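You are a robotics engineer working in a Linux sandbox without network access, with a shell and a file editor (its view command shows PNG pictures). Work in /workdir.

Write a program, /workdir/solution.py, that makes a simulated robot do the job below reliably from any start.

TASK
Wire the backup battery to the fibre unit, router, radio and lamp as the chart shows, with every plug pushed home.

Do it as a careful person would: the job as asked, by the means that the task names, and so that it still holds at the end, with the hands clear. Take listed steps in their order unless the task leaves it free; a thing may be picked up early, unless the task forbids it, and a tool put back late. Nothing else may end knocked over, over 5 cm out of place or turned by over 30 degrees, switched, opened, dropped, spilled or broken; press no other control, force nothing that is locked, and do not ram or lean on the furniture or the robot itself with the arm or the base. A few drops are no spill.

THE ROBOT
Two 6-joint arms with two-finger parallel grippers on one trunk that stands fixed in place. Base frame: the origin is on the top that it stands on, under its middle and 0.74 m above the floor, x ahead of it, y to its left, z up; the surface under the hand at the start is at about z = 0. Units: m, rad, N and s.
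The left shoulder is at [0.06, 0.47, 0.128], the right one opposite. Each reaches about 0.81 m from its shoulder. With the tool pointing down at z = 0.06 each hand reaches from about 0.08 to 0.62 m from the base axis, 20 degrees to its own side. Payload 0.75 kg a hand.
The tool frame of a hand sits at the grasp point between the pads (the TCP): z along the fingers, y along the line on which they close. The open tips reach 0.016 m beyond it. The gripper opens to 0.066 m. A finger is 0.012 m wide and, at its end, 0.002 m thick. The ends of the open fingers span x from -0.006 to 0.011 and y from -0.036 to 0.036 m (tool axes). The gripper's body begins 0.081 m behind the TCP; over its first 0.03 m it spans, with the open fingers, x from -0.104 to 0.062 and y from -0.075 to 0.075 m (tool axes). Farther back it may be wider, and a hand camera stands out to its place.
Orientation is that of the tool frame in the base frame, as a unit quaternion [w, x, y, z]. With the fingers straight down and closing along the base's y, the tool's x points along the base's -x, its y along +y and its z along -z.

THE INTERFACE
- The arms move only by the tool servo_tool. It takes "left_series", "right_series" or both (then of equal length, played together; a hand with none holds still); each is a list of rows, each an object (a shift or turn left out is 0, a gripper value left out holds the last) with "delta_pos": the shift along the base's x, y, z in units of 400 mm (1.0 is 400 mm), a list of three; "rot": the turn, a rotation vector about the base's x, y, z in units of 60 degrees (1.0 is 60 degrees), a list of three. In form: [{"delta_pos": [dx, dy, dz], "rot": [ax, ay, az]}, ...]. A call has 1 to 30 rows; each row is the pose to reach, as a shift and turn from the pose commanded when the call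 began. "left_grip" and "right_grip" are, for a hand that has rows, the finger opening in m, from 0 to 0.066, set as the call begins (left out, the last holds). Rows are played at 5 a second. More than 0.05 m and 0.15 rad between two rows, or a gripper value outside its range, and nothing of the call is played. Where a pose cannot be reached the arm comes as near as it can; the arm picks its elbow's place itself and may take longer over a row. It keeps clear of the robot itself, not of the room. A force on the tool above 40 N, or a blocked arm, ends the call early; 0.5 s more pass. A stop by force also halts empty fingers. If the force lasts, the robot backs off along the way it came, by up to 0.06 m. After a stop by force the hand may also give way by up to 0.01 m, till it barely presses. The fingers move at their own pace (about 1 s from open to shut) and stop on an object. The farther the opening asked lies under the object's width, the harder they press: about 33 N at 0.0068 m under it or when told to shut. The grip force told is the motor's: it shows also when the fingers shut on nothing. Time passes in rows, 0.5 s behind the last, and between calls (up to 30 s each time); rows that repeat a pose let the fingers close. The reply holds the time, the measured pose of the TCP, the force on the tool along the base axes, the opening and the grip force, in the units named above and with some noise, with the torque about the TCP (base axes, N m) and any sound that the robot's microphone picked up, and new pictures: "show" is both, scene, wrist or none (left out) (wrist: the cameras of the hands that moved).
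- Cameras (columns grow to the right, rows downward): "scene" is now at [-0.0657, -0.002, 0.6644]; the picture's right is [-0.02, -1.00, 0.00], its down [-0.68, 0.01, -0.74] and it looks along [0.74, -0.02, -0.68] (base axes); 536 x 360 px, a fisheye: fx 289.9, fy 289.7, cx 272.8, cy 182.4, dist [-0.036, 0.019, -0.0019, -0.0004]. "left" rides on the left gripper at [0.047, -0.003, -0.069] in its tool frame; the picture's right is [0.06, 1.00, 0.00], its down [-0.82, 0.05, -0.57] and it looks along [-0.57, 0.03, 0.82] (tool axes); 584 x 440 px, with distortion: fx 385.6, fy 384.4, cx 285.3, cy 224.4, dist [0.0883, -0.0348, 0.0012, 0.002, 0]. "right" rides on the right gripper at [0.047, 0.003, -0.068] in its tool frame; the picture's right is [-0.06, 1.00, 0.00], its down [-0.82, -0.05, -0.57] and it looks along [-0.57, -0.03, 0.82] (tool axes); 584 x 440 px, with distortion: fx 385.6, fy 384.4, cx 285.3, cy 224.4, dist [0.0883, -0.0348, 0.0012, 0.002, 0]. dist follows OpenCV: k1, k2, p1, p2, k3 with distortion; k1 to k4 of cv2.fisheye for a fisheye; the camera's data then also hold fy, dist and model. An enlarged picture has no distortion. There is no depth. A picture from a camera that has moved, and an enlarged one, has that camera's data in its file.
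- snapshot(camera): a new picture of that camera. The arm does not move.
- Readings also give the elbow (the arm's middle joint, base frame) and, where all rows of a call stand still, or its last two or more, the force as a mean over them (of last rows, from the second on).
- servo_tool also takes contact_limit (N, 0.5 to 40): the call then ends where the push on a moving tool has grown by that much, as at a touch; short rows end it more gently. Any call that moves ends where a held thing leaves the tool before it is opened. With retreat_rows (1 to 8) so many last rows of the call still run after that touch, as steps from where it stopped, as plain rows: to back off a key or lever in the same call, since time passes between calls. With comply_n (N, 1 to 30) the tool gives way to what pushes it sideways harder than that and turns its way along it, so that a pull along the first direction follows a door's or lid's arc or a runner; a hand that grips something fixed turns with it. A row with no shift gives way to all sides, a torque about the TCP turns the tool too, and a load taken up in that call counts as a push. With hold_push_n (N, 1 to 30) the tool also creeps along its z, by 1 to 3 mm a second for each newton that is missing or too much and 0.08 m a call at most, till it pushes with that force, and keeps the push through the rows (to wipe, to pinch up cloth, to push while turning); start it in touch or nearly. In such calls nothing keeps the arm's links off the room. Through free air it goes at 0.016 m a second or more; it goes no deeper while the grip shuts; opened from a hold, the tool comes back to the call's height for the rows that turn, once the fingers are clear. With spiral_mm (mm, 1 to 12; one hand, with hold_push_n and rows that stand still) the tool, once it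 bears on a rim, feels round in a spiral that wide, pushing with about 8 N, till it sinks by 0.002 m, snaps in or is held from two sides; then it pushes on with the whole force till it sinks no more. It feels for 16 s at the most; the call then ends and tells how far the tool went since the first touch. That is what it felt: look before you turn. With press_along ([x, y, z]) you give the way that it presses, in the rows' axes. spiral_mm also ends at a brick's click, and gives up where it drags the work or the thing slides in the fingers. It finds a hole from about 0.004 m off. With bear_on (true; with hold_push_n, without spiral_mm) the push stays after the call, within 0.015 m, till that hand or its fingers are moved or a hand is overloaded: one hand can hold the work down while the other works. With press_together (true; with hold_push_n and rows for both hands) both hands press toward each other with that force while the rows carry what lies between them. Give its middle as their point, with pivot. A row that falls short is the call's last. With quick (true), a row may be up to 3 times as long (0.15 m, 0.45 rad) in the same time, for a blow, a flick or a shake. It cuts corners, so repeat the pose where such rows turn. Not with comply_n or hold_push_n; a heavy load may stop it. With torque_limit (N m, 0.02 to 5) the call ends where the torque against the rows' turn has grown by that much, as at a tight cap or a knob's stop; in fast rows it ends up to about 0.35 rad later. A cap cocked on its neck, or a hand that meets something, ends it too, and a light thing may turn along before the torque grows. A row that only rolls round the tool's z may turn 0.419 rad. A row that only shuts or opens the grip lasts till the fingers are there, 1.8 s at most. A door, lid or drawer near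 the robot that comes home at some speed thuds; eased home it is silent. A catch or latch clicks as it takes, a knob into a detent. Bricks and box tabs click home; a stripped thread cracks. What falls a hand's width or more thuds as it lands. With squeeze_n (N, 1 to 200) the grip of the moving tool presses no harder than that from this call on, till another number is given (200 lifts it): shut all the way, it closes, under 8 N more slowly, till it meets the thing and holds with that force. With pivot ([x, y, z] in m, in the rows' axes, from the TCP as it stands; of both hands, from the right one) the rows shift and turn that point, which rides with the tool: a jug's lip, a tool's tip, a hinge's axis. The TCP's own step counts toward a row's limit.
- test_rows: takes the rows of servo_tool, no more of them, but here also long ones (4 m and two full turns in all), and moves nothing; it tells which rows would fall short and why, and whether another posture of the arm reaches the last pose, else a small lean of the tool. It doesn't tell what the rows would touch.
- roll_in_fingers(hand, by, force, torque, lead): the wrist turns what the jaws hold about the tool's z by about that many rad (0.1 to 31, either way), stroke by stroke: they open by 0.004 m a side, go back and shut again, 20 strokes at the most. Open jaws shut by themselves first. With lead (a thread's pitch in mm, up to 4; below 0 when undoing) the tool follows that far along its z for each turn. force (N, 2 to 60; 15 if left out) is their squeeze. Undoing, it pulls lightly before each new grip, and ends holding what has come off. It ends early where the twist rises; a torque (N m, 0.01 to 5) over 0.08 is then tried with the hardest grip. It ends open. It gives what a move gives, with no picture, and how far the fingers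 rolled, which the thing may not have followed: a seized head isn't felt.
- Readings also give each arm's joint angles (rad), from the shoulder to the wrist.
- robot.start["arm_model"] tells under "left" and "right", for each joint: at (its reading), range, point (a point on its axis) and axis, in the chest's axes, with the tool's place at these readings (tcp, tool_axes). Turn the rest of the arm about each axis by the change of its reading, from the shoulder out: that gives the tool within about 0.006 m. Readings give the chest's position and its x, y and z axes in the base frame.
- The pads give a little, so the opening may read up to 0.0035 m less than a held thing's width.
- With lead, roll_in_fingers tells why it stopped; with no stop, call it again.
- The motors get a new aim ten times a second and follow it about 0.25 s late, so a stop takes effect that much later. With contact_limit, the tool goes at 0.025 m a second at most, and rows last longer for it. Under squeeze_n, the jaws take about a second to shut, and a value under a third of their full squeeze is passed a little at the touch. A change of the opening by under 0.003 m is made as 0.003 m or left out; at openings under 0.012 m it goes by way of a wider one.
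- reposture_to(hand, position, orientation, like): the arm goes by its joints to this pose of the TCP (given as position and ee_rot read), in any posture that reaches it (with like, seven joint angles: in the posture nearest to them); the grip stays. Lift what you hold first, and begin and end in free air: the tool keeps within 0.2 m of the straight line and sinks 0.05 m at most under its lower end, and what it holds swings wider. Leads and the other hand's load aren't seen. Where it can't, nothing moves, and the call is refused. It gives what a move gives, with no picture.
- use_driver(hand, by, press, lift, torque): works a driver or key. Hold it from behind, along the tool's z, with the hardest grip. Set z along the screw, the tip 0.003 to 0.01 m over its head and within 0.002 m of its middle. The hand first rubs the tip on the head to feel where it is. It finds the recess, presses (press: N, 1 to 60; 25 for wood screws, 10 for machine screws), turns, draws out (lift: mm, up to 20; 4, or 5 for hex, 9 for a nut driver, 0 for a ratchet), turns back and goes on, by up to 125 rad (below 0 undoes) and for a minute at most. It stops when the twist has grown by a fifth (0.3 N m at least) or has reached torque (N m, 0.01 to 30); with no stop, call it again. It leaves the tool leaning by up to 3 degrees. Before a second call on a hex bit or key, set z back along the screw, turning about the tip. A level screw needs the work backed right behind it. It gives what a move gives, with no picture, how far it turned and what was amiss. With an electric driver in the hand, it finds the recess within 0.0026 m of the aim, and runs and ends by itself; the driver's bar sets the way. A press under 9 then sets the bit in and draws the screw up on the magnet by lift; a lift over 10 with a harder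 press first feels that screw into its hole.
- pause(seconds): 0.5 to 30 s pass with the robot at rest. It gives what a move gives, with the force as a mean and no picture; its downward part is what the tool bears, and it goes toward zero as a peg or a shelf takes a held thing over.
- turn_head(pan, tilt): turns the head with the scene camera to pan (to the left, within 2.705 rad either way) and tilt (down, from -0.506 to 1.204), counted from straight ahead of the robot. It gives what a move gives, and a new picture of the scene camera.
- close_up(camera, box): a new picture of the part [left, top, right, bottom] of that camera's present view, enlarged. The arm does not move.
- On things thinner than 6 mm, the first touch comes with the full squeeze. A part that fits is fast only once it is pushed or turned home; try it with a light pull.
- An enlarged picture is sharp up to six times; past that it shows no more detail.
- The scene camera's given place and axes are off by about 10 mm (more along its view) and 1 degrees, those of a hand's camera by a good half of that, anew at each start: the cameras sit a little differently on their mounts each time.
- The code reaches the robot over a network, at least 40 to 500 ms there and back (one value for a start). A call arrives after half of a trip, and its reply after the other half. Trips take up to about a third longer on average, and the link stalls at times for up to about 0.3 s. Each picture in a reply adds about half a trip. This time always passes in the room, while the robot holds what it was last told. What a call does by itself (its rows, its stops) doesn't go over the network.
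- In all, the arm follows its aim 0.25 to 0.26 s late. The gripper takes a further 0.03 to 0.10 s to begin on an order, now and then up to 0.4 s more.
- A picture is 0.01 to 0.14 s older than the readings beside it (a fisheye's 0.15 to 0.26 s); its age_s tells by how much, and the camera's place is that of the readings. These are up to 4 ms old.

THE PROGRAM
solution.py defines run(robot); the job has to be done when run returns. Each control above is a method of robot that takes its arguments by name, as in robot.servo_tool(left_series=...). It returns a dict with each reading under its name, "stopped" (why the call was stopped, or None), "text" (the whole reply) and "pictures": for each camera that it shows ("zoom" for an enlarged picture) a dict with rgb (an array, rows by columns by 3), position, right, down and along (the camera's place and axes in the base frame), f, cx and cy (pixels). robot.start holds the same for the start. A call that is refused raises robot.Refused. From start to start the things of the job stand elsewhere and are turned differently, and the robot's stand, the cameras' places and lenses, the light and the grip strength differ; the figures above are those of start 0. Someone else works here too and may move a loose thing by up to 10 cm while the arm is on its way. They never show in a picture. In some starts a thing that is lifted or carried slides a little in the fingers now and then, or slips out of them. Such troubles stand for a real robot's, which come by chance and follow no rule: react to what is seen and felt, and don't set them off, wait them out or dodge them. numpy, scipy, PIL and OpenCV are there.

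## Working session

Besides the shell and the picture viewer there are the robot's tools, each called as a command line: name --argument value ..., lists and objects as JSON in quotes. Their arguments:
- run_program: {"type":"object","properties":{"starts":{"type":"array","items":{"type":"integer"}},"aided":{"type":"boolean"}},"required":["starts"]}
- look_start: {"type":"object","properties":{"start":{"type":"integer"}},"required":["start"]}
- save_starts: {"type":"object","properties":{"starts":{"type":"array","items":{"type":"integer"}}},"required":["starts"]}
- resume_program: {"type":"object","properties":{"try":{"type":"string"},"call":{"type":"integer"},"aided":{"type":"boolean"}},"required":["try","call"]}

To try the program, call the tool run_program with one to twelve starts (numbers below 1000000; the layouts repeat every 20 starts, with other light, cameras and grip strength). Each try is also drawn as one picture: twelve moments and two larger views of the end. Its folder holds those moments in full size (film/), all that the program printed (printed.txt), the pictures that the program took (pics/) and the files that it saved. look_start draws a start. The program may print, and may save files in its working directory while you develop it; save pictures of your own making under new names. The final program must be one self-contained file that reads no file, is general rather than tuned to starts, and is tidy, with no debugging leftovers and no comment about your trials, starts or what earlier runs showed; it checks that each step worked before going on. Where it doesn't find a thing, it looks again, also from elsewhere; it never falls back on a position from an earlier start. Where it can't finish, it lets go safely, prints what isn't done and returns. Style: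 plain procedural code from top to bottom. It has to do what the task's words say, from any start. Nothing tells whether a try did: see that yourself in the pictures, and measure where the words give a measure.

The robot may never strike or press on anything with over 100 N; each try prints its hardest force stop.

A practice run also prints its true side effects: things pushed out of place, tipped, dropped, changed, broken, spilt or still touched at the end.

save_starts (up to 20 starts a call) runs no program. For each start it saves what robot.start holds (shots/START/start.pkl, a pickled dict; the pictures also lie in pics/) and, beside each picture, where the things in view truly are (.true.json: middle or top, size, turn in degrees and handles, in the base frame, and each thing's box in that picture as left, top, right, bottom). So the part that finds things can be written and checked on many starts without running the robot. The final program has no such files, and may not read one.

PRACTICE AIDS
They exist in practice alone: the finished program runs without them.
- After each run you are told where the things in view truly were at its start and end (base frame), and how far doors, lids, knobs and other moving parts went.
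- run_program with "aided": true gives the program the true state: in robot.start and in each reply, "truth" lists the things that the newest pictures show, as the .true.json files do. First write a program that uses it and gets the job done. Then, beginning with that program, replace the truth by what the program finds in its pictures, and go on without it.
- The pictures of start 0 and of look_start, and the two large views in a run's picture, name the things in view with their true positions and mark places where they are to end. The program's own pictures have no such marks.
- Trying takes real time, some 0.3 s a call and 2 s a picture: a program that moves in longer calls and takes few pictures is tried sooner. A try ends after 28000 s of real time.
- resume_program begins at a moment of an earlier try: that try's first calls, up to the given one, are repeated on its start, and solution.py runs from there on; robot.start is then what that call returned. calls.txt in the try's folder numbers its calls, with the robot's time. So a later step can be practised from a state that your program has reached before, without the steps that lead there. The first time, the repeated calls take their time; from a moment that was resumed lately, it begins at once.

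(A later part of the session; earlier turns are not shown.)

```bash
cd /workdir; cat src/p3_fit.py src/p4_room.py src/p5_table.py
```

```text
# ---------------------------------------------------------------- fitting shapes to edges
# A shape is a list of convex parts (corners, mix). The mix weighs red, green and blue so that the
# part is brighter than what lies around it; ANY_MIX stands for an edge of any colour.

ANY_MIX = (0.0, 0.0, 0.0)
HOLE_MIX = (-0.33, -0.33, -0.33)


def placed(corners, place, axes):
    return place + np.asarray(corners) @ axes.T


def box(xs, ys, zs):
    return np.array([[x, y, z] for x in xs for y in ys for z in zs], float)


def hull_of(view, corners):
    """The corners on the outline of a convex part, their pixels, and the outward normal of each side."""
    pixels = project(view, corners)
    ring = cv2.convexHull(pixels.astype(np.float32), returnPoints=False)[:, 0]
    sides = np.roll(pixels[ring], -1, axis=0) - pixels[ring]
    lengths = np.maximum(np.linalg.norm(sides, axis=1), 1e-9)
    return corners[ring], pixels[ring], sides[:, ::-1] * [1, -1] / lengths[:, None], lengths


def outline(view, parts, place, axes, spacing, covers):
    """Points on the outlines of the parts that nothing covers, with their outward normals and mixes."""
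    hulls = [hull_of(view, placed(corners, place, axes)) for corners, _ in parts]
    covers, found = [hull_of(view, corners) for corners in covers], []
    for hull, (_, mix) in zip(hulls, parts):
        ring, _, normals, lengths = hull
        marks = np.r_[0, np.cumsum(lengths)]
        along = np.arange(spacing / 2, min(marks[-1], 4000), spacing)
        side = np.searchsorted(marks, along) - 1
        share = ((along - marks[side]) / lengths[side])[:, None]
        points = ring[side] * (1 - share) + np.roll(ring, -1, axis=0)[side] * share
        pixels = project(view, points)
        shown = np.all((pixels > 3) & (pixels < np.array(view.rgb.shape[1::-1]) - 4), axis=1)
        for _, rim, outward, _ in covers + [other for other in hulls if other is not hull and mix is not HOLE_MIX]:
            shown &= ((pixels[:, None] - rim) * outward).sum(2).max(1) > 2.5
        found.append(np.c_[points, normals[side], np.tile(mix, (len(side), 1))][shown])
    return np.split(np.concatenate(found), [3, 5], axis=1)


def edge_strength(drop, mixes):
    return np.where(mixes.any(-1), (drop * mixes).sum(-1), 0.6 * np.linalg.norm(drop, axis=-1))


def slide_shape(view, parts, place, axes, reach, contrast, depths=(0.0,), covers=()):
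    """Try the shape at all shifts across the line of sight; gives the share of edges met at the best, and its place."""
    sight = unit(place - view.place)
    best = (0.0, place)
    for depth in depths:
        moved = place + depth * sight
        scale = view.focal[0] / ((moved - view.place) @ view.axes[:, 2])
        stride = max(1.5, reach * scale / 22)
        points, normals, mixes = outline(view, parts, moved, axes, max(0.0018 * scale, 3.0), covers)
        if len(points) < 8:
            continue
        pixels, normals = project(view, points), normals * (1 + stride)
        steps = np.arange(-reach * scale, reach * scale + stride, stride)
        shifts = np.stack(np.meshgrid(steps, steps), -1).reshape(-1, 1, 2)
        drop = sample(view.smooth, shifts + pixels - normals) - sample(view.smooth, shifts + pixels + normals)
        scores = np.clip(edge_strength(drop, mixes) / contrast, -0.3, 1).mean(1)
        if scores.max() > best[0]:
            best = (scores.max(), moved + view.axes[:, :2] @ shifts[scores.argmax(), 0] / scale)
    return best


def find_edges(view, pixels, normals, mixes, reach):
    """How far along each normal the strongest edge lies, and how strong it is."""
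    steps = np.arange(-reach - 1.5, reach + 1.6, 0.5)
    profile = sample(view.smooth, pixels[:, None] + steps[:, None] * normals[:, None])
    drop = edge_strength(profile[:, :-4] - profile[:, 4:], mixes[:, None])
    peak = (drop * (1 - 0.4 * (steps[2:-2] / reach) ** 2))[:, 1:-1].argmax(1) + 1
    before, at, after = (drop[np.arange(len(drop)), peak + k] for k in (-1, 0, 1))
    fine = np.clip(0.25 * (after - before) / np.maximum(2 * at - before - after, 1e-3), -0.5, 0.5)
    return steps[peak + 2] + fine, at


def fit_shape(view, parts, place, axes, spread, contrast, covers=(), reaches=(10, 7, 4, 3, 2, 2)):
    """Lay the outlines on the picture's edges; spread is how far place and turn may be off, in the shape's axes."""
    change, share = np.zeros(6), 0.0
    spread = np.array(spread, float)
    moved, turned = place, axes
    for reach in reaches:
        points, normals, mixes = outline(view, parts, moved, turned, 3.0, covers)
        if len(points) < 20:
            return SimpleNamespace(place=place, axes=axes, share=0.0)
        pixels = project(view, points)
        gaps, strength = find_edges(view, pixels, normals, mixes, reach)
        motions = list(axes.T) + [np.cross(axis, points - moved) for axis in axes.T]
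        slopes = np.transpose([((project(view, points + 1e-5 * motion) - pixels) * normals).sum(1) / 1e-5
                               for motion in motions])
        trust = np.clip(strength / contrast - 0.3, 0, 1)
        step = np.zeros(6)
        for width in (2.0, 1.0, 0.6, 0.5):
            weights = trust * np.maximum(0, 1 - ((gaps - slopes @ step) / (0.6 + width * reach)) ** 2) ** 2
            step = np.linalg.solve(slopes.T * weights @ slopes + np.diag(spread ** -2),
                                   slopes.T @ (weights * gaps) - change / spread ** 2)
        change += step
        moved, turned = place + axes @ change[:3], axes @ turn(change[3:])
        share = np.mean((trust > 0.1) * np.maximum(0, 1 - ((gaps - slopes @ step) / 2.5) ** 2))
    return SimpleNamespace(place=moved, axes=turned, share=share)


# ---------------------------------------------------------------- the shapes of fingers, plugs and sockets

FINGER = np.r_[box((-0.001, 0.009), (0.0, 0.0013), [0.016]), box((-0.0147, 0.0167), (0.0036, 0.0193), [-0.024])]
FINGER_MIX = (-1.0, 0.0, 1.0)
METAL_MIX = (-0.6, 0.0, 1.0)
MIX = {'blue': (-0.5, 0.0, 1.0), 'yellow': (0.5, 0.5, -0.6), 'orange': (1.0, 0.0, -0.6), 'white': (0.0, 0.0, 1.0)}
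BODY = 0.028
# Widths and heights of the body, the metal tip, the socket's plate and its hole; then the tip's length.
KINDS = {'round': SimpleNamespace(body=(0.01244, 0.01244), tip=(0.0055, 0.0055), plate=(0.014, 0.014),
                                  hole=(0.00625, 0.0061), length=0.0093),
         'flat': SimpleNamespace(body=(0.017, 0.010), tip=(0.012, 0.0045), plate=(0.022, 0.014),
                                 hole=(0.01305, 0.0054), length=0.009),
         'small': SimpleNamespace(body=(0.017, 0.010), tip=(0.0083, 0.0026), plate=(0.022, 0.014),
                                  hole=(0.00945, 0.0034), length=0.0065)}


def fingers(width):
    return [(FINGER + Y * width / 2) * [1, side, 1] for side in (1, -1)]


def section(x, size, radius, steps=4):
    """Points round a cross-section with rounded corners, square to the x axis."""
    angles = np.linspace(0, np.pi / 2, steps + 1)
    corner = np.c_[np.full(steps + 1, x), np.array(size) / 2 - radius + radius * np.c_[np.cos(angles), np.sin(angles)]]
    return np.concatenate([corner * [1, y, z] for y in (1, -1) for z in (1, -1)])


def plug_body(kind):
    """The body's corners; the plug's x points out of its tip, from the body's middle."""
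    size, rounding, rings = np.array(KINDS[kind].body), 0.001 if kind == 'round' else 0.0018, []
    for angle in np.linspace(0, np.pi / 2, 4):
        inset = rounding * (1 - np.cos(angle))
        radius = (size[0] / 2 if kind == 'round' else rounding) - inset
        rings.append(section(rounding * (1 - np.sin(angle)) - BODY / 2, size - 2 * inset, radius))
    rear = np.concatenate(rings)
    return np.r_[rear, section(BODY / 2, size, size[0] / 2) if kind == 'round' else rear * [-1, 1, 1]]


def plug_tip(kind):
    size, end = np.array(KINDS[kind].tip), BODY / 2 + KINDS[kind].length
    nose = size / 2 if kind == 'round' else size * [1, 0.5] - [0.0012, 0]
    return np.concatenate([section(x, across, across[0] / 2 if kind == 'round' else 0.0)
                           for x, across in ((BODY / 2, size), (end - 0.002, size), (end, nose))])


def plug_collar(margin=0.0):
    return np.concatenate([section(-BODY / 2 - behind, (2 * radius, 2 * radius), radius)
                           for behind, radius in ((0.0, 0.0036 + margin), (0.011, 0.00275 + 2 * margin))])


def socket_parts(kind):
    """The hole and the plate round it; the socket's x points into it."""
    sizes = KINDS[kind]
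    return [(section(-0.0004, sizes.hole, sizes.hole[1] / 2 if kind == 'round' else 0.0, 8), HOLE_MIX),
            (section(0, sizes.plate, 0.0), ANY_MIX)]


def calibrate_camera(job, hand, view):
    """Find the open fingertips against the table, and from them where the camera sits on the hand."""
    place, axes = view.tool
    parts = [(corners, FINGER_MIX) for corners in fingers(opening(job, hand))]
    _, guess = slide_shape(view, parts, place, axes, 0.016, 30, np.arange(-0.026, 0.027, 0.002))
    fit = fit_shape(view, parts, guess, axes, [0.003] * 3 + [0.004] * 3, 12)
    if fit.share > 0.7:
        job.mount[hand].error = job.mount[hand].error - axes.T @ (fit.place - place)
    return fit.share > 0.7


# ---------------------------------------------------------------- keeping clear of the things on the board

# Boxes in the board's frame (its origin lies under the middle of the battery's face): x from, y from, x to, y to, top.
OBSTACLES = np.array([[-0.13, -0.106, 0.0, 0.106, 0.108],      # battery
                      [-0.074, -0.062, -0.056, 0.062, 0.149],  # its handle
                      [-0.06, 0.13, 0.0, 0.27, 0.106],         # radio
                      [-0.047, 0.236, -0.043, 0.252, 0.15],    # its aerial
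                      [-0.047, 0.229, -0.043, 0.24, 0.19],
                      [-0.046, 0.229, -0.046, 0.229, 0.23],
                      [-0.09, 0.305, -0.005, 0.387, 0.153],    # lamp
                      [-0.09, -0.39, 0.0, 0.39, 0.070],        # router, fibre unit and the lamp's foot
                      [-0.095, -0.275, -0.075, -0.15, 0.162],  # the router's aerials
                      *([-0.3, -0.202, -0.09 - 0.36 * top, 0.21, top]  # the chart, which leans back
                        for top in np.linspace(0.16, 0.41, 14))])
HAND = np.concatenate([box((-0.015, 0.017), (-0.035, 0.035), [-0.025]),
                       box((-0.022, 0.03), (-0.05, 0.0, 0.05), [-0.06]),
                       box((-0.03, 0.005, 0.04), np.linspace(-0.075, 0.075, 9), (-0.081, -0.11)),
                       box((-0.04, -0.055, -0.07, -0.085), (-0.022, 0.0, 0.022), [-0.099]),
                       box([-0.104], (-0.022, 0.0, 0.022), (-0.11, -0.13)),
                       box([0.065], (-0.022, 0.022), (-0.065, -0.1))])


def clearance(job, hand, place, axes):
    """How far hand and arm keep off the table and the things on the board, beyond the room that errors need."""
    arm = arm_points(job, hand, place, axes)
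    points = np.r_[(placed(HAND, place, job.tilt[hand].T @ axes) - job.board.place) @ job.board.axes, arm]
    room = np.r_[0.002 + 0.06 * np.linalg.norm(HAND, axis=1), np.full(len(arm), ARM_RADIUS)]
    beyond = np.maximum(points[:, None] - OBSTACLES[:, 2:], 0)
    beyond[..., :2] = np.maximum(beyond[..., :2], OBSTACLES[:, :2] - points[:, None, :2])
    return np.min(np.minimum(np.linalg.norm(beyond, axis=2).min(1), points[:, 2]) - room)


def feasible(job, hand, place, axes, slack=0.0):
    """Whether the hand can take this pose, with so much reach and half as much room to spare."""
    return reachable(hand, place, axes, slack, 0.06 + 5 * slack) and clearance(job, hand, place, axes) > slack / 2


def travel(job, hand, place, axes, grip=None, heights=(0.10, 0.14, 0.18, 0.22), pace=0.035):
    """Go up, across and down to a pose, no higher than it takes to keep clear; the other arm makes way first."""
    if job.busy not in (None, hand):
        park(job, job.busy)
    job.busy = hand
    start, start_axes = tool_pose(job, hand)
    for height in heights:
        poses = [(np.r_[start[:2], max(start[2], height)], start_axes), (np.r_[place[:2], max(place[2], height)], axes),
                 (place, axes)]
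        path = [forward(hand, joints)[:2] for joints in joint_path(job, hand, poses[:2], 0.02)]
        if all(clearance(job, hand, *pose) > 0 for pose in path if pose[0][2] > height - 0.005):
            break
    move(job, hand, *poses, pace=pace, grip=grip)


def park_pose(hand):
    return np.array([0.42, 0.46 * SIDE[hand], 0.22]), hand_axes(100 * SIDE[hand])


def park(job, hand):
    job.busy = hand
    travel(job, hand, *park_pose(hand), heights=(0.14, 0.18, 0.22))
    take_command(job, hand, *park_pose(hand))
    job.trim[hand], job.busy = np.zeros(6), None


# ---------------------------------------------------------------- finding the leads on the table

COLOURS = tuple(MIX)
BOARD_EDGE = 0.014
TABLE_EDGES = (0.29, 0.58)
# The ways a plug may lie: level, on its edge, rolled or pitched.
TILTS = (0 * X, np.pi / 2 * X, 0.55 * X, -0.55 * X, 0.35 * Y, -0.35 * Y)
# Where to look for a plug, counted from where it should be: all over the table, then in between.
SEARCH_STEPS = [0.075 * step for step in sorted(range(-14, 15), key=lambda step: (step % 2, abs(step)))]


def colour_of(rgb):
    """The number of the lead colour that each pixel is nearest to."""
    red, green, blue = np.moveaxis(np.asarray(rgb, float), -1, 0)
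    return np.select([blue > 1.35 * red, blue > 0.68 * red, green - blue > 0.7 * (red - blue)],
                     [COLOURS.index(name) for name in ('blue', 'white', 'yellow')], COLOURS.index('orange'))


def table_map(job, hand, view, middle, half, height=0.004):
    """The table round a point as seen from above, 1 mm a cell: the cells, which are seen, and the lead colour in each."""
    xs, ys = (middle[k] + np.arange(-half[k], half[k], 0.001) for k in (0, 1))
    cells = np.stack(np.meshgrid(xs, ys, [height], indexing='ij'), -1)[:, :, 0]
    pixels = project(view, cells)
    free = np.ones(view.rgb.shape[:2], np.uint8)
    for corners in fingers(opening(job, hand)):
        longer = np.r_[corners, corners[4:] + (corners[4:] - corners[:4]) * 0.3]
        cv2.fillConvexPoly(free, np.clip(hull_of(view, placed(longer, *view.tool))[1], -9000, 9000).astype(np.int32), 0)
    for socket in [socket for socket in job.sockets.values() if socket.filled]:
        corners = placed(box((-0.045, 0.0), *[(-0.013, 0.013)] * 2), socket.place, socket.axes)
        cv2.fillConvexPoly(free, np.clip(hull_of(view, corners)[1], -9000, 9000).astype(np.int32), 0)
    free = cv2.erode(free, np.ones((7, 7)), borderValue=0)
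    ahead, across, _ = np.moveaxis((cells - job.board.place) @ job.board.axes, -1, 0)
    seen = (sample(free, pixels) > 0) & (ahead > BOARD_EDGE) & (ahead < TABLE_EDGES[0]) & (np.abs(across) < TABLE_EDGES[1])
    rgb = sample(view.rgb, pixels)
    if seen.any():
        rgb[~seen] = np.median(rgb[seen], axis=0)
    wood = cv2.medianBlur(rgb, 51).astype(float) + 1
    colours = colour_of(rgb)
    stands_out = np.where(colours == COLOURS.index('blue'), rgb[..., 2] > 1.3 * wood[..., 2],
                          (rgb / wood)[..., :2].mean(-1) > 1.27)
    return SimpleNamespace(cells=cells, seen=seen, colours=np.where(seen & stands_out, colours, -1))


def plug_guesses(table, colour):
    """Where the map holds something of this colour with the outline of a plug, the likeliest first."""
    own = (table.colours == COLOURS.index(colour)).astype(np.float32)
    own_or_hidden = np.maximum(own, 0.5 * ((table.colours >= 0) | ~table.seen)).astype(np.float32)
    x, y = np.mgrid[-30:31, -30:31]
    scores, angles = [], np.arange(0, 360, 10)
    for angle in angles:
        along, across = x * heading(angle)[0] + y * heading(angle)[1], abs(y * heading(angle)[0] - x * heading(angle)[1])
        body, collar = (abs(along) < 13) & (across < 5.5), (abs(along + 22) < 6) & (across < 2.5)
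        flanks, ahead = (abs(along) < 18) & (abs(across - 12.5) < 2), (abs(along - 22) < 5) & (across < 7)
        scores.append(cv2.filter2D(own_or_hidden, -1, body / body.sum(), borderType=cv2.BORDER_CONSTANT)
                      + cv2.filter2D(own, -1, 0.3 * (body / body.sum() + collar / collar.sum() - ahead / ahead.sum())
                                     - flanks / flanks.sum(), borderType=cv2.BORDER_CONSTANT))
    best, guesses = np.max(scores, 0), []
    while best.max() > 1.1 and len(guesses) < 6:
        row, column = np.unravel_index(best.argmax(), best.shape)
        guesses.append(SimpleNamespace(place=table.cells[row, column] * [1, 1, 0] + 0.006 * Z, score=best.max(),
                                       axes=turn(Z * np.radians(angles[np.argmax(scores, 0)[row, column]]))))
        cv2.circle(best, (int(column), int(row)), 30, 0, -1)
    return guesses


def fit_plug(view, colour, kind, place, axes, spread, covers, reaches=(12, 8, 5, 3, 2)):
    fit = SimpleNamespace(place=place, axes=axes)
    for mix, contrast, stage in ((MIX[colour], 20, reaches), (ANY_MIX, 12, (3, 2, 2))):
        fit = fit_shape(view, [(plug_body(kind), mix)], fit.place, fit.axes, spread, contrast,
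                        [*covers, placed(plug_collar(0.0005), fit.place, fit.axes)], stage)
    return SimpleNamespace(colour=colour, kind=kind, **vars(fit))


def has_colour(view, plug):
    top = placed(box(np.linspace(-0.012, 0.012, 9), (-0.003, 0, 0.003), [0.002]), plug.place, plug.axes)
    return COLOURS[colour_of(np.median(sample(view.smooth, project(view, top)[None])[0], axis=0))] == plug.colour


def match_plug(view, colour, kind, place, axes, reach, covers):
    """Fit a whole plug near a pose; its score counts body, collar and tip, and favours one that lies level."""
    parts = [(plug_body(kind), MIX[colour]), (plug_collar(), MIX[colour]), (plug_tip(kind), METAL_MIX)]
    span = np.linalg.norm(place - view.place)
    spread = [0.05 * span] * 3 + [0.03 if kind == 'round' else 0.1, 0.06, 0.1]
    _, place = slide_shape(view, parts, place, axes, reach, 40, np.linspace(-0.09, 0.09, 7) * span, covers)
    fit = fit_shape(view, parts, place, axes, spread, 20, covers, (12, 8, 5))
    plug = fit_plug(view, colour, kind, fit.place, fit.axes, spread, covers, (3, 2))
    covers = [*covers, placed(plug_body(kind), plug.place, plug.axes)]
    collar, metal = (slide_shape(view, [part], plug.place, plug.axes, 0.0005, 25, covers=covers)[0] for part in parts[1:])
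    plug.score = plug.share + 0.4 * metal + 0.3 * collar - 0.35 * min(abs(plug.axes[2, 1]), 0.4) - 0.2 * abs(plug.axes[2, 0])
    return plug


def recognise_plug(job, hand, guess, colour, kinds, reach=0.006, turns=TILTS):
    """Enlarge a guess; gives the plug there, with how far its kind leads over the others, or None."""
    view = close_up(job, hand, guess.place + box(*[(-0.024 - reach, 0.024 + reach)] * 2, [0.0]))
    if view is None:
        return None
    covers = [placed(corners, *view.tool) for corners in fingers(opening(job, hand))]
    fits = []
    for vector in turns:
        axes = turn(Z * np.radians(bearing_of(guess.axes))) @ turn(vector)
        fits += [match_plug(view, colour, kind, guess.place, axes, reach, covers)
                 for kind in kinds if kind != 'round' or not vector[0]]
        if max(fit.score for fit in fits) > 1.42:
            break
    plug = max(fits, key=lambda fit: fit.score)
    plug.lead = plug.score - max([fit.score for fit in fits if fit.kind != plug.kind], default=0.0)
    trace('recognise', colour, plug.kind, plug.score, plug.share, 'lead', plug.lead, plug.place, 'bearing', bearing_of(plug.axes), 'tilt', np.degrees(np.arcsin(plug.axes[2, :2])), len(fits))
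    if plug.share < 0.5 or plug.score < 0.85 or abs(plug.place[2]) > 0.035 or not has_colour(view, plug):
        return None
    # Its size tells only roughly how far off it is, but it cannot lie under the table's top.
    sight = plug.place - view.place
    plug.place = plug.place + sight * max(0.0, 0.003 - plug.place[2]) / sight[2]
    return plug


def look_down(job, across):
    """Look at the table from above, at this distance to the left; gives the hand that looks and the table's map."""
    hand = 'left' if across > (-0.03 if job.busy == 'left' else 0.03) else 'right'
    ahead, stand = job.board.place[0] + 0.16, SIDE[hand] * max(0.11, abs(across))
    for height in (0.32, 0.30, 0.28):
        pose = aim_camera(job, hand, np.array([ahead, stand, height]), (ahead - 0.005, across, 0), 50 * stand)
        if reachable(hand, *pose):
            break
    travel(job, hand, *pose, grip=0.066)
    return hand, table_map(job, hand, snapshot(job, hand), (ahead + 0.005, across), (0.16, 0.18))


def find_plug(job, socket, within):
    """Look over the table for a socket's loose plug, from where it is thought to lie outwards."""
    glimpsed, job.glimpsed = job.glimpsed, None
    if glimpsed:
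        return glimpsed
    mate = job.sockets[socket.mate]
    looks = [socket.lies + step for step in SEARCH_STEPS
             if abs(step) < within and abs(socket.lies + step - job.board.place[1]) < 0.58]
    for count, across in enumerate(looks):
        hand, table = look_down(job, across)
        guesses = [guess for guess in plug_guesses(table, socket.colour) if abs(guess.place[1] - socket.lies) < within]
        trace('look', hand, across, [np.r_[guess.place[:2], guess.score] for guess in guesses])
        for guess in sorted(guesses, key=lambda guess: (guess.score < 1.4, abs(guess.place[1] - socket.lies)))[:3]:
            plug = recognise_plug(job, hand, guess, socket.colour, sorted({socket.kind, mate.kind}), turns=TILTS + (np.pi * Z,))
            if plug and plug.lead > 0.15:
                if plug.kind == socket.kind:
                    return plug
            elif guess.score > 1.3 and np.abs(guess.place[1] - np.array(looks[:count + 1])).min() > 0.05:
                looks.insert(count + 1, guess.place[1])
            elif plug and (mate.filled or abs(plug.place[1] - socket.lies) < abs(plug.place[1] - mate.lies)):
                # Its tip does not tell which end this is, but the other end is elsewhere.
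                plug.kind = socket.kind
                return plug
    raise Lost('no loose %s plug is in sight' % socket.colour)
```

```bash
cd /workdir; cat src/p6_board.py src/p7_pick.py
```

```text
# ---------------------------------------------------------------- the board and its sockets

# Each socket's kind, its distance to the left of the battery's middle, and how much nearer its plate's glare makes it look.
SOCKETS = {'9 V': ('round', -0.075, 0.0011), '12 V': ('round', -0.025, 0.0011),
           'USB A': ('flat', 0.025, 0.0), 'USB B': ('flat', 0.075, 0.0),
           'router': ('round', -0.202, 0.0009), 'fibre unit': ('round', -0.346, 0.0),
           'radio': ('small', 0.198, 0.0002), 'lamp': ('round', 0.346, 0.0008)}
PORTS = tuple(SOCKETS)[:4]
SOCKET_HEIGHT = 0.042
INWARDS = np.diag([-1.0, -1.0, 1.0])


def match_ports(view, face):
    """How well and where a row of dark holes in light plates lies on the upright plane at this distance."""
    ys, zs = np.arange(-0.30, 0.26, 0.001), np.arange(0.01, 0.075, 0.001)
    cells = np.stack(np.meshgrid([face], ys, zs, indexing='ij'), -1)[0]
    light = sample(view.smooth.min(2), project(view, cells))
    scores = []
    for kind, across, _ in (SOCKETS[port] for port in PORTS):
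        wide = round((KINDS[kind].plate[0] + KINDS[kind].hole[0]) * 250)
        rim = np.min([np.roll(light, step, (0, 1)) for step in ((wide, 0), (-wide, 0), (0, 5), (0, -5))], axis=0)
        spot = cv2.dilate(np.clip((rim - light) / (rim + 20), 0, 1), np.ones((3, 3)))
        scores.append(np.roll(spot, -round(across * 1000), 0))
    total = np.sort(scores, axis=0)[:3].mean(0)
    return total.max(), cells[np.unravel_index(total.argmax(), total.shape)]


def find_board(job):
    """Find the battery's ports; the devices stand in a row with them."""
    for hand, stand, towards in (('left', 0.13, 0.0), ('right', -0.13, -0.03), ('left', 0.17, 0.07), ('right', -0.17, -0.1)):
        travel(job, hand, *aim_camera(job, hand, np.array([0.47, stand, 0.21]), (0.30, towards, 0.04), 15 * SIDE[hand]),
               grip=0.066)
        view = snapshot(job, hand)
        score, place = max((match_ports(view, face) for face in np.arange(0.23, 0.385, 0.005)), key=lambda match: match[0])
        parts = [(corners - Y * SOCKETS[port][1], mix) for port in PORTS for corners, mix in socket_parts(SOCKETS[port][0])]
        covers = [placed(corners, *view.tool) for corners in fingers(opening(job, hand))]
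        fit = fit_shape(view, parts, place, INWARDS, [0.01] * 3 + [0.05] * 3, 15, covers, (4, 3, 2, 2))
        trace('board', score, place, fit.share, fit.place)
        if score > 0.25 and fit.share > 0.7:
            job.board = SimpleNamespace(place=fit.place * [1, 1, 0], axes=np.eye(3))
            return
    raise Setback('the battery is not in sight')


def tool_for(place, axes, held):
    """The tool pose that puts what it holds, given in the tool's frame, at this pose."""
    tool_axes = axes @ held.axes.T
    return place - tool_axes @ held.place, tool_axes


def plug_before(socket, gap):
    """The pose of a plug whose tip is this far in front of the socket."""
    return socket.place - socket.axes[:, 0] * (gap + KINDS[socket.kind].length + BODY / 2), socket.axes


def find_hole(view, socket, reach):
    """How clearly and where, near a socket's place, a dark hole lies in a light plate."""
    size = np.array(KINDS[socket.kind].hole)
    steps = np.arange(-reach, reach, 0.0004)
    shifts = np.stack(np.meshgrid([0.0], steps, steps), -1).reshape(-1, 1, 3)
    hole, plate = (sample(view.smooth.min(2), project(view, placed(shifts + section(0, ring, ring[1] / 2), socket.place, socket.axes)))
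                   for ring in (0.55 * size, size + 0.0045))
    light = np.percentile(plate, 20, axis=1)
    scores = (light - hole.max(1)) / (light + 20)
    return scores.max(), placed(shifts[scores > scores.max() - 0.05].mean(0)[0], socket.place, socket.axes)


def fit_socket(view, socket, reach, covers):
    """Find a socket whose hole is in full view."""
    score, place = find_hole(view, socket, reach)
    parts = socket_parts(socket.kind)
    _, place = slide_shape(view, parts, place, socket.axes, 0.0015, 40, np.linspace(-reach, reach, 13), covers)
    fit = fit_shape(view, parts, place, socket.axes, [reach / 3] * 3 + [0.06] * 3, 10, covers, (6, 4, 3, 2, 2))
    trace(' hole', score)
    fit.share *= score > 0.4
    return fit


def look_at_socket(job, socket, reach):
    """Stand the empty hand in front of a socket, as it will hold the plug; gives the hand and the socket's fit."""
    hand = 'left' if socket.place[1] > 0.03 else 'right'
    axes = hand_axes(10 * SIDE[hand], 12)
    place = socket.place + [0.06, 0, 0.03]
    travel(job, hand, place, axes, grip=0.045, heights=(0.07, 0.1, 0.14, 0.18))
    view = close_up(job, hand, placed(box((-0.03, 0), *[(-0.016 - reach, 0.016 + reach)] * 2), socket.place, socket.axes))
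    if view is None:
        raise Setback('the socket of the %s is out of view' % socket.name)
    return hand, fit_socket(view, socket, reach, [placed(corners, *view.tool) for corners in fingers(opening(job, hand))])


def find_sockets(job):
    """Look at each socket from near by, and lay the board's frame along them."""
    job.sockets, seen_axes = {}, {}
    for name in ('radio', 'lamp', 'USB B', 'USB A', '12 V', '9 V', 'router', 'fibre unit'):
        kind, across, _ = SOCKETS[name]
        socket = SimpleNamespace(name=name, kind=kind, axes=job.board.axes @ INWARDS, across=across, filled=False,
                                 place=placed([0, across, SOCKET_HEIGHT], job.board.place, job.board.axes))
        for reach in (0.016, 0.024):
            hand, fit = look_at_socket(job, socket, reach)
            trace('socket', name, fit.share, fit.place, np.degrees(turn_vector(fit.axes @ INWARDS)))
            if fit.share > 0.6:
                break
        else:
            raise Setback('the socket of the %s is not in sight' % name)
        socket.place = fit.place
        job.sockets[name] = socket
        seen_axes.setdefault(hand, []).append(fit.axes)
        offsets = np.array([known.across for known in job.sockets.values()])
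        places = np.array([known.place for known in job.sockets.values()])
        spread = offsets - offsets.mean()
        job.board.axes = turn(-Z * (spread @ places[:, 0]) / (spread @ spread + 0.005))
        job.board.place = (places.mean(0) - job.board.axes[:, 1] * offsets.mean()) * [1, 1, 0]
        # The sockets are level, so the slant at which a hand sees them is the error of its readings.
        for hand, seen in seen_axes.items():
            job.tilt[hand] = turn(np.median([turn_vector(axes @ INWARDS @ job.board.axes.T) for axes in seen], axis=0))


def calibrate_cameras(job):
    for hand in HANDS:
        for across in (0.40, 0.30, 0.22, 0.35):
            travel(job, hand, *aim_camera(job, hand, np.array([0.48, across * SIDE[hand], 0.28]),
                                          (0.46, across * SIDE[hand], 0), 20 * SIDE[hand]), grip=0.04, heights=(0.2,))
            set_grip(job, hand, 0.04)
            view = close_up(job, hand, placed(box((-0.015, 0.02), (-0.042, 0.042), [0.016]), *tool_pose(job, hand)))
            if calibrate_camera(job, hand, view):
                break
        else:
            raise Setback('the %s fingertips are not in sight' % hand)


# ---------------------------------------------------------------- picking plugs up and laying them down
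# A grip is a hand with a facing (180 when the plug points away from the camera, else 0), a pitch and a roll.

PAD_MIDDLE = 0.004
PUSH_GRIP = -0.005
COLLAR_GRIP = -BODY / 2 - 0.008
LEANS = (0, 10, -10, 20, -20)
PITCHES = range(-40, 31, 10)
LOOK_HEIGHTS = (0.06, 0.025)
CARRY_HEIGHTS = (0.085, 0.12, 0.16, 0.2)


def bearing_of(axes):
    return np.degrees(np.arctan2(axes[1, 0], axes[0, 0]))


def lying(kind, place, bearing):
    return SimpleNamespace(kind=kind, place=np.r_[place[:2], KINDS[kind].body[1] / 2], axes=turn(Z * np.radians(bearing)))


def on_edge(plug):
    return plug.kind != 'round' and abs(plug.axes[2, 1]) > 0.8


def grip_pose(plug, grip, shift=PUSH_GRIP):
    """The tool pose that holds a plug this far ahead of its middle, the fingertips just off the table."""
    pitch = np.radians(grip.pitch)
    slope = np.clip(np.arcsin(plug.axes[2, 0]), -0.35, 0.35)
    axes = turn(Z * np.radians(bearing_of(plug.axes))) @ turn(-Y * slope) @ hand_axes(grip.facing, grip.pitch, grip.roll)
    depth = 0.016 - (KINDS[plug.kind].body[1] / 2 - 0.0004 - 0.005 * abs(np.sin(pitch))) / np.cos(pitch)
    return plug.place + plug.axes[:, 0] * shift - axes @ [PAD_MIDDLE, 0, depth], axes


def can_take(job, plug, grip, slack):
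    place, axes = grip_pose(plug, grip)
    return feasible(job, grip.hand, place, axes, slack) and reachable(grip.hand, place - axes[:, 2] * 0.045, axes, slack - 0.005)


def turns_short_way(hand, first, second):
    """Whether the wrist gets from one pose to the other without winding the lead round the long way."""
    midway = forward(hand, (inverse(hand, *first) + inverse(hand, *second)) / 2)[1]
    return midway[:2, 1] @ unit(first[1][:2, 1] + second[1][:2, 1] + 1e-9) > 0.5


def upright_grip(job, plug, hand, facing, slack, pitches, rolls):
    """The least leaning grip with this hand and facing that reaches the plug, or None."""
    for pitch, roll in sorted(product(pitches, rolls), key=lambda lean: np.hypot(lean[0] - 3, 1.6 * lean[1])):
        grip = SimpleNamespace(hand=hand, facing=facing, pitch=pitch, roll=roll)
        if can_take(job, plug, grip, slack):
            return grip
    return None


def push_pose(job, socket, grip, gap, shift=PUSH_GRIP):
    """The tool pose that holds a plug with this grip, its tip at a gap from the socket."""
    place, axes = plug_before(altered(socket, axes=job.board.axes @ INWARDS), gap)
    place, axes = grip_pose(altered(socket, place=place, axes=axes), altered(grip, roll=grip.lean), shift)
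    return place, job.tilt[grip.hand] @ axes


def joint_ways(jacobian, way):
    """Which way each joint turns when the tool moves along a way."""
    return np.sign(np.linalg.solve(jacobian, np.r_[way, 0, 0, 0]))


def stances(job, socket, shift, leans, hands=HANDS):
    """The hands, pitches and sideways leans for a push into a socket; first those where least friction shows as force."""
    grips = [SimpleNamespace(hand=hand, facing=180, pitch=pitch, roll=0, lean=lean)
             for hand in hands for pitch in (5, 8, 11, 14, 18, 22, 26, 30, 34) for lean in leans]
    for slack in (0.004, 0.0, -0.004, -0.008):
        found = [grip for grip in grips if all(feasible(job, grip.hand, *push_pose(job, socket, grip, gap, shift), slack)
                                               for gap in (-KINDS[socket.kind].length, 0.005))]
        if found:
            break
    for grip in found:
        jacobian = forward(grip.hand, inverse(grip.hand, *push_pose(job, socket, grip, 0.0, shift)))[2]
        friction = np.linalg.solve(jacobian.T, FRICTION * STIFFNESS * joint_ways(jacobian, -X))[:3]
        grip.cost = np.linalg.norm(1.5 * friction - 15 * X) + 0.4 * abs(grip.pitch - 18) + 0.2 * abs(grip.lean)
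    return sorted(found, key=lambda grip: grip.cost)[:10]


def pushing_grip(job, plug, socket, slack):
    """A grip that takes the plug where it lies and can push it into the socket, or None."""
    for roll in LEANS if plug.kind == 'round' else (0, 8, -8):
        for stance in socket.stances:
            grip = altered(stance, roll=roll)
            if can_take(job, plug, grip, slack) and turns_short_way(grip.hand, grip_pose(plug, grip),
                                                                    push_pose(job, socket, grip, 0)):
                return grip
    return None


def free_spots(job, plug, wanted):
    """Places on the table for a plug, first those near the wanted one and clear of the other leads."""
    _, table = look_down(job, wanted[1])
    others = (table.colours >= 0) & (table.colours != COLOURS.index(plug.colour))
    room = cv2.distanceTransform((~others).astype(np.uint8), cv2.DIST_L2, 3) / 1000
    spots = []
    for cell, free in zip(table.cells[::15, ::15].reshape(-1, 3), room[::15, ::15].ravel()):
        ahead, across, _ = (cell - job.board.place) @ job.board.axes
        if 0.07 < ahead < 0.23 and abs(across) < 0.52:
            spots.append((np.linalg.norm(cell[:2] - wanted[:2]) + 8 * max(0.0, 0.035 - free), cell))
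    return [cell for _, cell in sorted(spots, key=lambda spot: spot[0])]


def plan_lay(job, plug, grips, spots, turn_by, rolls):
    """The first spot where one of the grips can lay the plug down, so turned; gives that grip, the plug and the grip there."""
    for cell, grip in product(spots, grips):
        laid = lying(plug.kind, cell, bearing_of(plug.axes) + turn_by)
        pitches = [pitch for pitch in PITCHES if abs(pitch - grip.pitch) <= 20]
        put = upright_grip(job, laid, grip.hand, grip.facing, 0.0, pitches, rolls)
        if put and turns_short_way(grip.hand, grip_pose(plug, grip), grip_pose(laid, put)):
            return grip, laid, put
    return None


def plan_shift(job, plug, spots, turn_by):
    """Choose a grip, one of the spots and the grip to lay the plug down there, turned as far as the wrist allows."""
    for slack, share in ((0.012, 1.0), (0.012, 0.6), (0.0, 1.0), (0.012, 0.3), (0.0, 0.5), (0.0, 0.0)):
        # The fingers roll a flat plug with them, and too far rolled it ends on its edge.
        rolls = range(-30, 31, 10) if plug.kind == 'round' else (0, 10, -10) if slack else (0, 10, -10, 20, -20)
        grips = filter(None, [upright_grip(job, plug, hand, facing, slack, PITCHES, rolls) for hand in HANDS for facing in (0, 180)])
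        grips = sorted(grips, key=lambda grip: np.hypot(grip.pitch, 1.6 * grip.roll) + grip.facing / 100)
        plan = plan_lay(job, plug, grips, spots, share * turn_by, rolls)
        if plan:
            return plan
    raise Setback('the %s plug lies out of reach' % plug.colour)


def cluttered(table, plug, shift, within):
    """How much of the other leads lies this near to the plug's left and right sides, where the fingers would come down."""
    along, across, _ = np.moveaxis((table.cells - plug.place) @ turn(Z * np.radians(bearing_of(plug.axes))), -1, 0)
    beside = np.abs(across) - KINDS[plug.kind].body[0] / 2
    other = (table.colours >= 0) & (table.colours != COLOURS.index(plug.colour))
    near = other & (np.abs(along - shift) < 0.007) & (beside > 0.0005) & (beside < within)
    return np.array([np.sum(near & (across > 0)), np.sum(near & (across < 0))])


def rolled_like(axes, model):
    across = unit(np.cross(np.cross(axes[:, 0], model[:, 1]), axes[:, 0]))
    return np.c_[axes[:, 0], across, np.cross(axes[:, 0], across)]


def in_tool(view, plug):
    """A plug's pose, and its tip, in the frame of the tool that carries the camera."""
    place, axes = (plug.place - view.tool[0]) @ view.tool[1], view.tool[1].T @ plug.axes
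    tip = place + axes[:, 0] * (BODY / 2 + KINDS[plug.kind].length)
    return altered(plug, place=place, axes=axes, tip=tip)


def held_now(job, hand, plug):
    """Look at the plug between the fingers; gives its pose in the tool's frame."""
    view = close_up(job, hand, placed(plug.place + box(*[(-0.017, 0.017)] * 2, [0.0]), *tool_pose(job, hand)))
    half = KINDS[plug.kind].body[0] / 2
    pads = [placed(box((-0.004, 0.010), (side * (half - 0.002), side * (half + 0.003)), (0.0105, 0.011)), *view.tool)
            for side in (1, -1)]
    place, axes = placed(plug.place, *view.tool), view.tool[1] @ plug.axes
    spread = [0.003, 0.002, 0.003, 0.2 if plug.kind == 'round' else 0.03, 0.15, 0.05]
    fit = max((fit_plug(view, plug.colour, plug.kind, place, axes @ turn(X * roll), spread, pads, (8, 6, 4, 3))
               for roll in ((0.0, 0.2) if plug.kind == 'round' else (0.0,))), key=lambda candidate: candidate.share)
    for pitch in (0.0, 0.2, -0.2) if fit.share < 0.8 else ():
        tilted = axes @ turn(Y * pitch)
        _, slid = slide_shape(view, [(plug_body(plug.kind), MIX[plug.colour])], place, tilted, 0.007, 40, (-0.002, 0.002), pads)
        fit = max(fit, fit_plug(view, plug.colour, plug.kind, slid, tilted, spread, pads, (16, 12, 8, 5, 3)),
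                  key=lambda candidate: candidate.share)
    if plug.kind == 'round':
        fit.axes = rolled_like(fit.axes, axes)
    fit = in_tool(view, fit)
    trace('held', fit.share, fit.place * 1000, fit.tip * 1000, np.degrees(turn_vector(fit.axes @ np.diag([-1, 1, -1.]))), opening(job, hand))
    if fit.share < 0.55 or abs(fit.place[1]) > 0.003:
        raise Setback('the %s plug is not between the fingers' % plug.colour)
    return fit


def pick_up(job, plug, grip, shifts, firmly=False):
    """Take a plug off the table, where its sides are free; gives the pose it should have in the tool's frame."""
    hand, width = grip.hand, KINDS[plug.kind].body[0]
    place, axes = grip_pose(plug, grip)
    travel(job, hand, place - axes[:, 2] * LOOK_HEIGHTS[0], axes, grip=0.05)
    table = table_map(job, hand, snapshot(job, hand), plug.place, (0.06, 0.06))
    guesses = [guess for guess in plug_guesses(table, plug.colour) if guess.axes[:, 0] @ plug.axes[:, 0] > 0.8]
    looks = (recognise_plug(job, hand, guess, plug.colour, [plug.kind], reach) for guess, reach
             in [(guess, 0.006) for guess in guesses[:1]] + [(plug, 0.012)])
    seen = next(filter(None, looks), None)
    if not seen:
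        raise Setback('the %s plug is no longer where it was' % plug.colour)
    shifts = [shift for shift in np.roll(shifts, job.setbacks) if feasible(job, hand, *grip_pose(seen, grip, shift), -0.004)]
    shift = min(shifts, key=lambda shift: cluttered(table, seen, shift, 0.009).sum() // 6, default=0.0)
    crowded = cluttered(table, seen, shift, 0.003).sum() >= 6
    trace('pick', plug.colour, plug.kind, vars(grip), seen.place, bearing_of(seen.axes), shift, cluttered(table, seen, shift, 0.009), cluttered(table, seen, shift, 0.003))
    if not shifts or (firmly and (crowded or on_edge(seen))):
        job.glimpsed = seen
        raise Setback('the %s plug cannot be taken this way' % plug.colour)
    # Where another lead is near, the finger comes down close to the plug and wedges the two apart.
    left, right = np.where(cluttered(table, seen, shift, 0.009) < 8, 0.0055, 0.0012)
    aside = heading(bearing_of(seen.axes) + 90) * (left - right) / 2
    place, axes = grip_pose(seen, grip, shift)
    nudge(job, hand, place + aside - axes[:, 2] * LOOK_HEIGHTS[1], axes)
    seen = recognise_plug(job, hand, seen, plug.colour, [plug.kind]) or seen
    place, axes = grip_pose(seen, grip, shift)
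    set_grip(job, hand, width + left + right)
    nudge(job, hand, place + aside - axes[:, 2] * 0.014, axes)
    move(job, hand, (place + aside + Z * (0.002 if crowded else 0.0), axes), pace=0.004)
    trace(' down', (tool_pose(job, hand)[0] - place) @ axes * 1000, place[2])
    if firmly and (place - tool_pose(job, hand)[0]) @ axes[:, 2] > 0.005:
        raise Setback('the fingers do not get down beside the %s plug' % plug.colour)
    job.holding = 'loose'
    set_grip(job, hand, 0.0)
    least = KINDS[plug.kind].body[0 if firmly else 1] - 0.004
    if least < opening(job, hand) < width + (0.002 if firmly else 0.004):
        lifted = place + Z * 0.035 + X * max(0.0, job.board.place[0] + 0.06 - place[0]), axes
        move(job, hand, (place + Z * 0.015, axes), lifted, pace=0.008)
        if opening(job, hand) > least:
            seen.place, seen.axes = (seen.place - place) @ axes * [1, 0, 1], hand_axes(grip.facing, grip.pitch).T
            return seen
    raise Setback('the fingers missed the %s plug' % plug.colour)


def let_go(job, hand, width=0.032):
    """Open the fingers and draw them straight back."""
    set_grip(job, hand, width)
    job.holding = None
    place, axes = tool_pose(job, hand)
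    move(job, hand, (place - axes[:, 2] * 0.03, axes), pace=0.008)
    renew_command(job, hand)


def tip_over(job, plug, grip, spots):
    """Lay down a flat plug that stood on its edge: rolled past level in the air for its lead to follow, then let go at a slant."""
    # The twist in the lead lets it fall to one side only, so the two sides are tried in turn.
    job.slant = -job.slant
    hand, side = grip.hand, -job.slant if grip.facing else job.slant
    for farthest, turn_by, cell in product((120, 90, 60), (0, 30, -30, 60, -60), spots[:400:2]):
        laid = lying(plug.kind, cell, bearing_of(plug.axes) + turn_by)
        steps = [(0, 0.12), (farthest / 2, 0.13), (farthest, 0.14), (70, 0.08), (50, 0.03), (50, 0.009)]
        poses = [(place + Z * height, axes) for roll, height in steps
                 for place, axes in [grip_pose(laid, altered(grip, pitch=0, roll=roll * side), 0.0)]]
        if all(feasible(job, hand, *pose) for pose in poses[::-1]) and turns_short_way(hand, grip_pose(plug, grip), poses[0]):
            trace('tip over', laid.place, farthest, turn_by, side)
            travel(job, hand, *poses[0], heights=CARRY_HEIGHTS, pace=0.02)
            move(job, hand, *poses[1:-1], pace=0.015)
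            move(job, hand, poses[-1], pace=0.006)
            let_go(job, hand, opening(job, hand) + 0.016)
            return laid.place[1]
    raise Setback('there is no room to tip the %s plug over' % plug.colour)


def shift_plug(job, plug, spots, turn_by, by_way_of=None):
    """Lay a plug down at one of the spots, turned; gives how far to the left it then lies."""
    grip, laid, put = plan_shift(job, plug, spots, turn_by)
    trace('shift', plug.place, bearing_of(plug.axes), 'to', laid.place, bearing_of(laid.axes), vars(put))
    pick_up(job, plug, grip, (0.0, PUSH_GRIP, 0.004, -0.009, 0.008))
    hand, (place, axes) = grip.hand, grip_pose(laid, put, 0.0)
    if plug.kind != 'round' and opening(job, hand) < 0.013:
        return tip_over(job, plug, grip, spots)
    if by_way_of is not None:
        # A plug that is turned high over the table twists its lead, so it comes down first.
        travel(job, hand, by_way_of, tool_pose(job, hand)[1], heights=CARRY_HEIGHTS, pace=0.02)
        move(job, hand, (np.r_[by_way_of[:2], 0.07], tool_pose(job, hand)[1]), pace=0.02)
    # The plug comes in tip first, so that its lead trails straight behind it and does not swing it round.
    behind = [place - laid.axes[:, 0] * run + Z * (0.02 + 0.2 * run) for run in (0.15, 0.12, 0.09, 0.06, 0.03, 0.0)]
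    behind = next((point for point in behind if feasible(job, hand, point, lean_to_reach(job, hand, point, axes), -0.001)
                   and np.linalg.norm(wrist_offset(hand, point, axes)) < REACH + 0.06), behind[-1])
    trace(' trail', behind, place)
    if by_way_of is None:
        travel(job, hand, behind, axes, heights=CARRY_HEIGHTS, pace=0.02)
    move(job, hand, (behind, axes), (place + Z * 0.015, axes), pace=0.015)
    move(job, hand, (place + Z * 0.002, axes), pace=0.006)
    let_go(job, hand, opening(job, hand) + 0.016)
    return laid.place[1]
```

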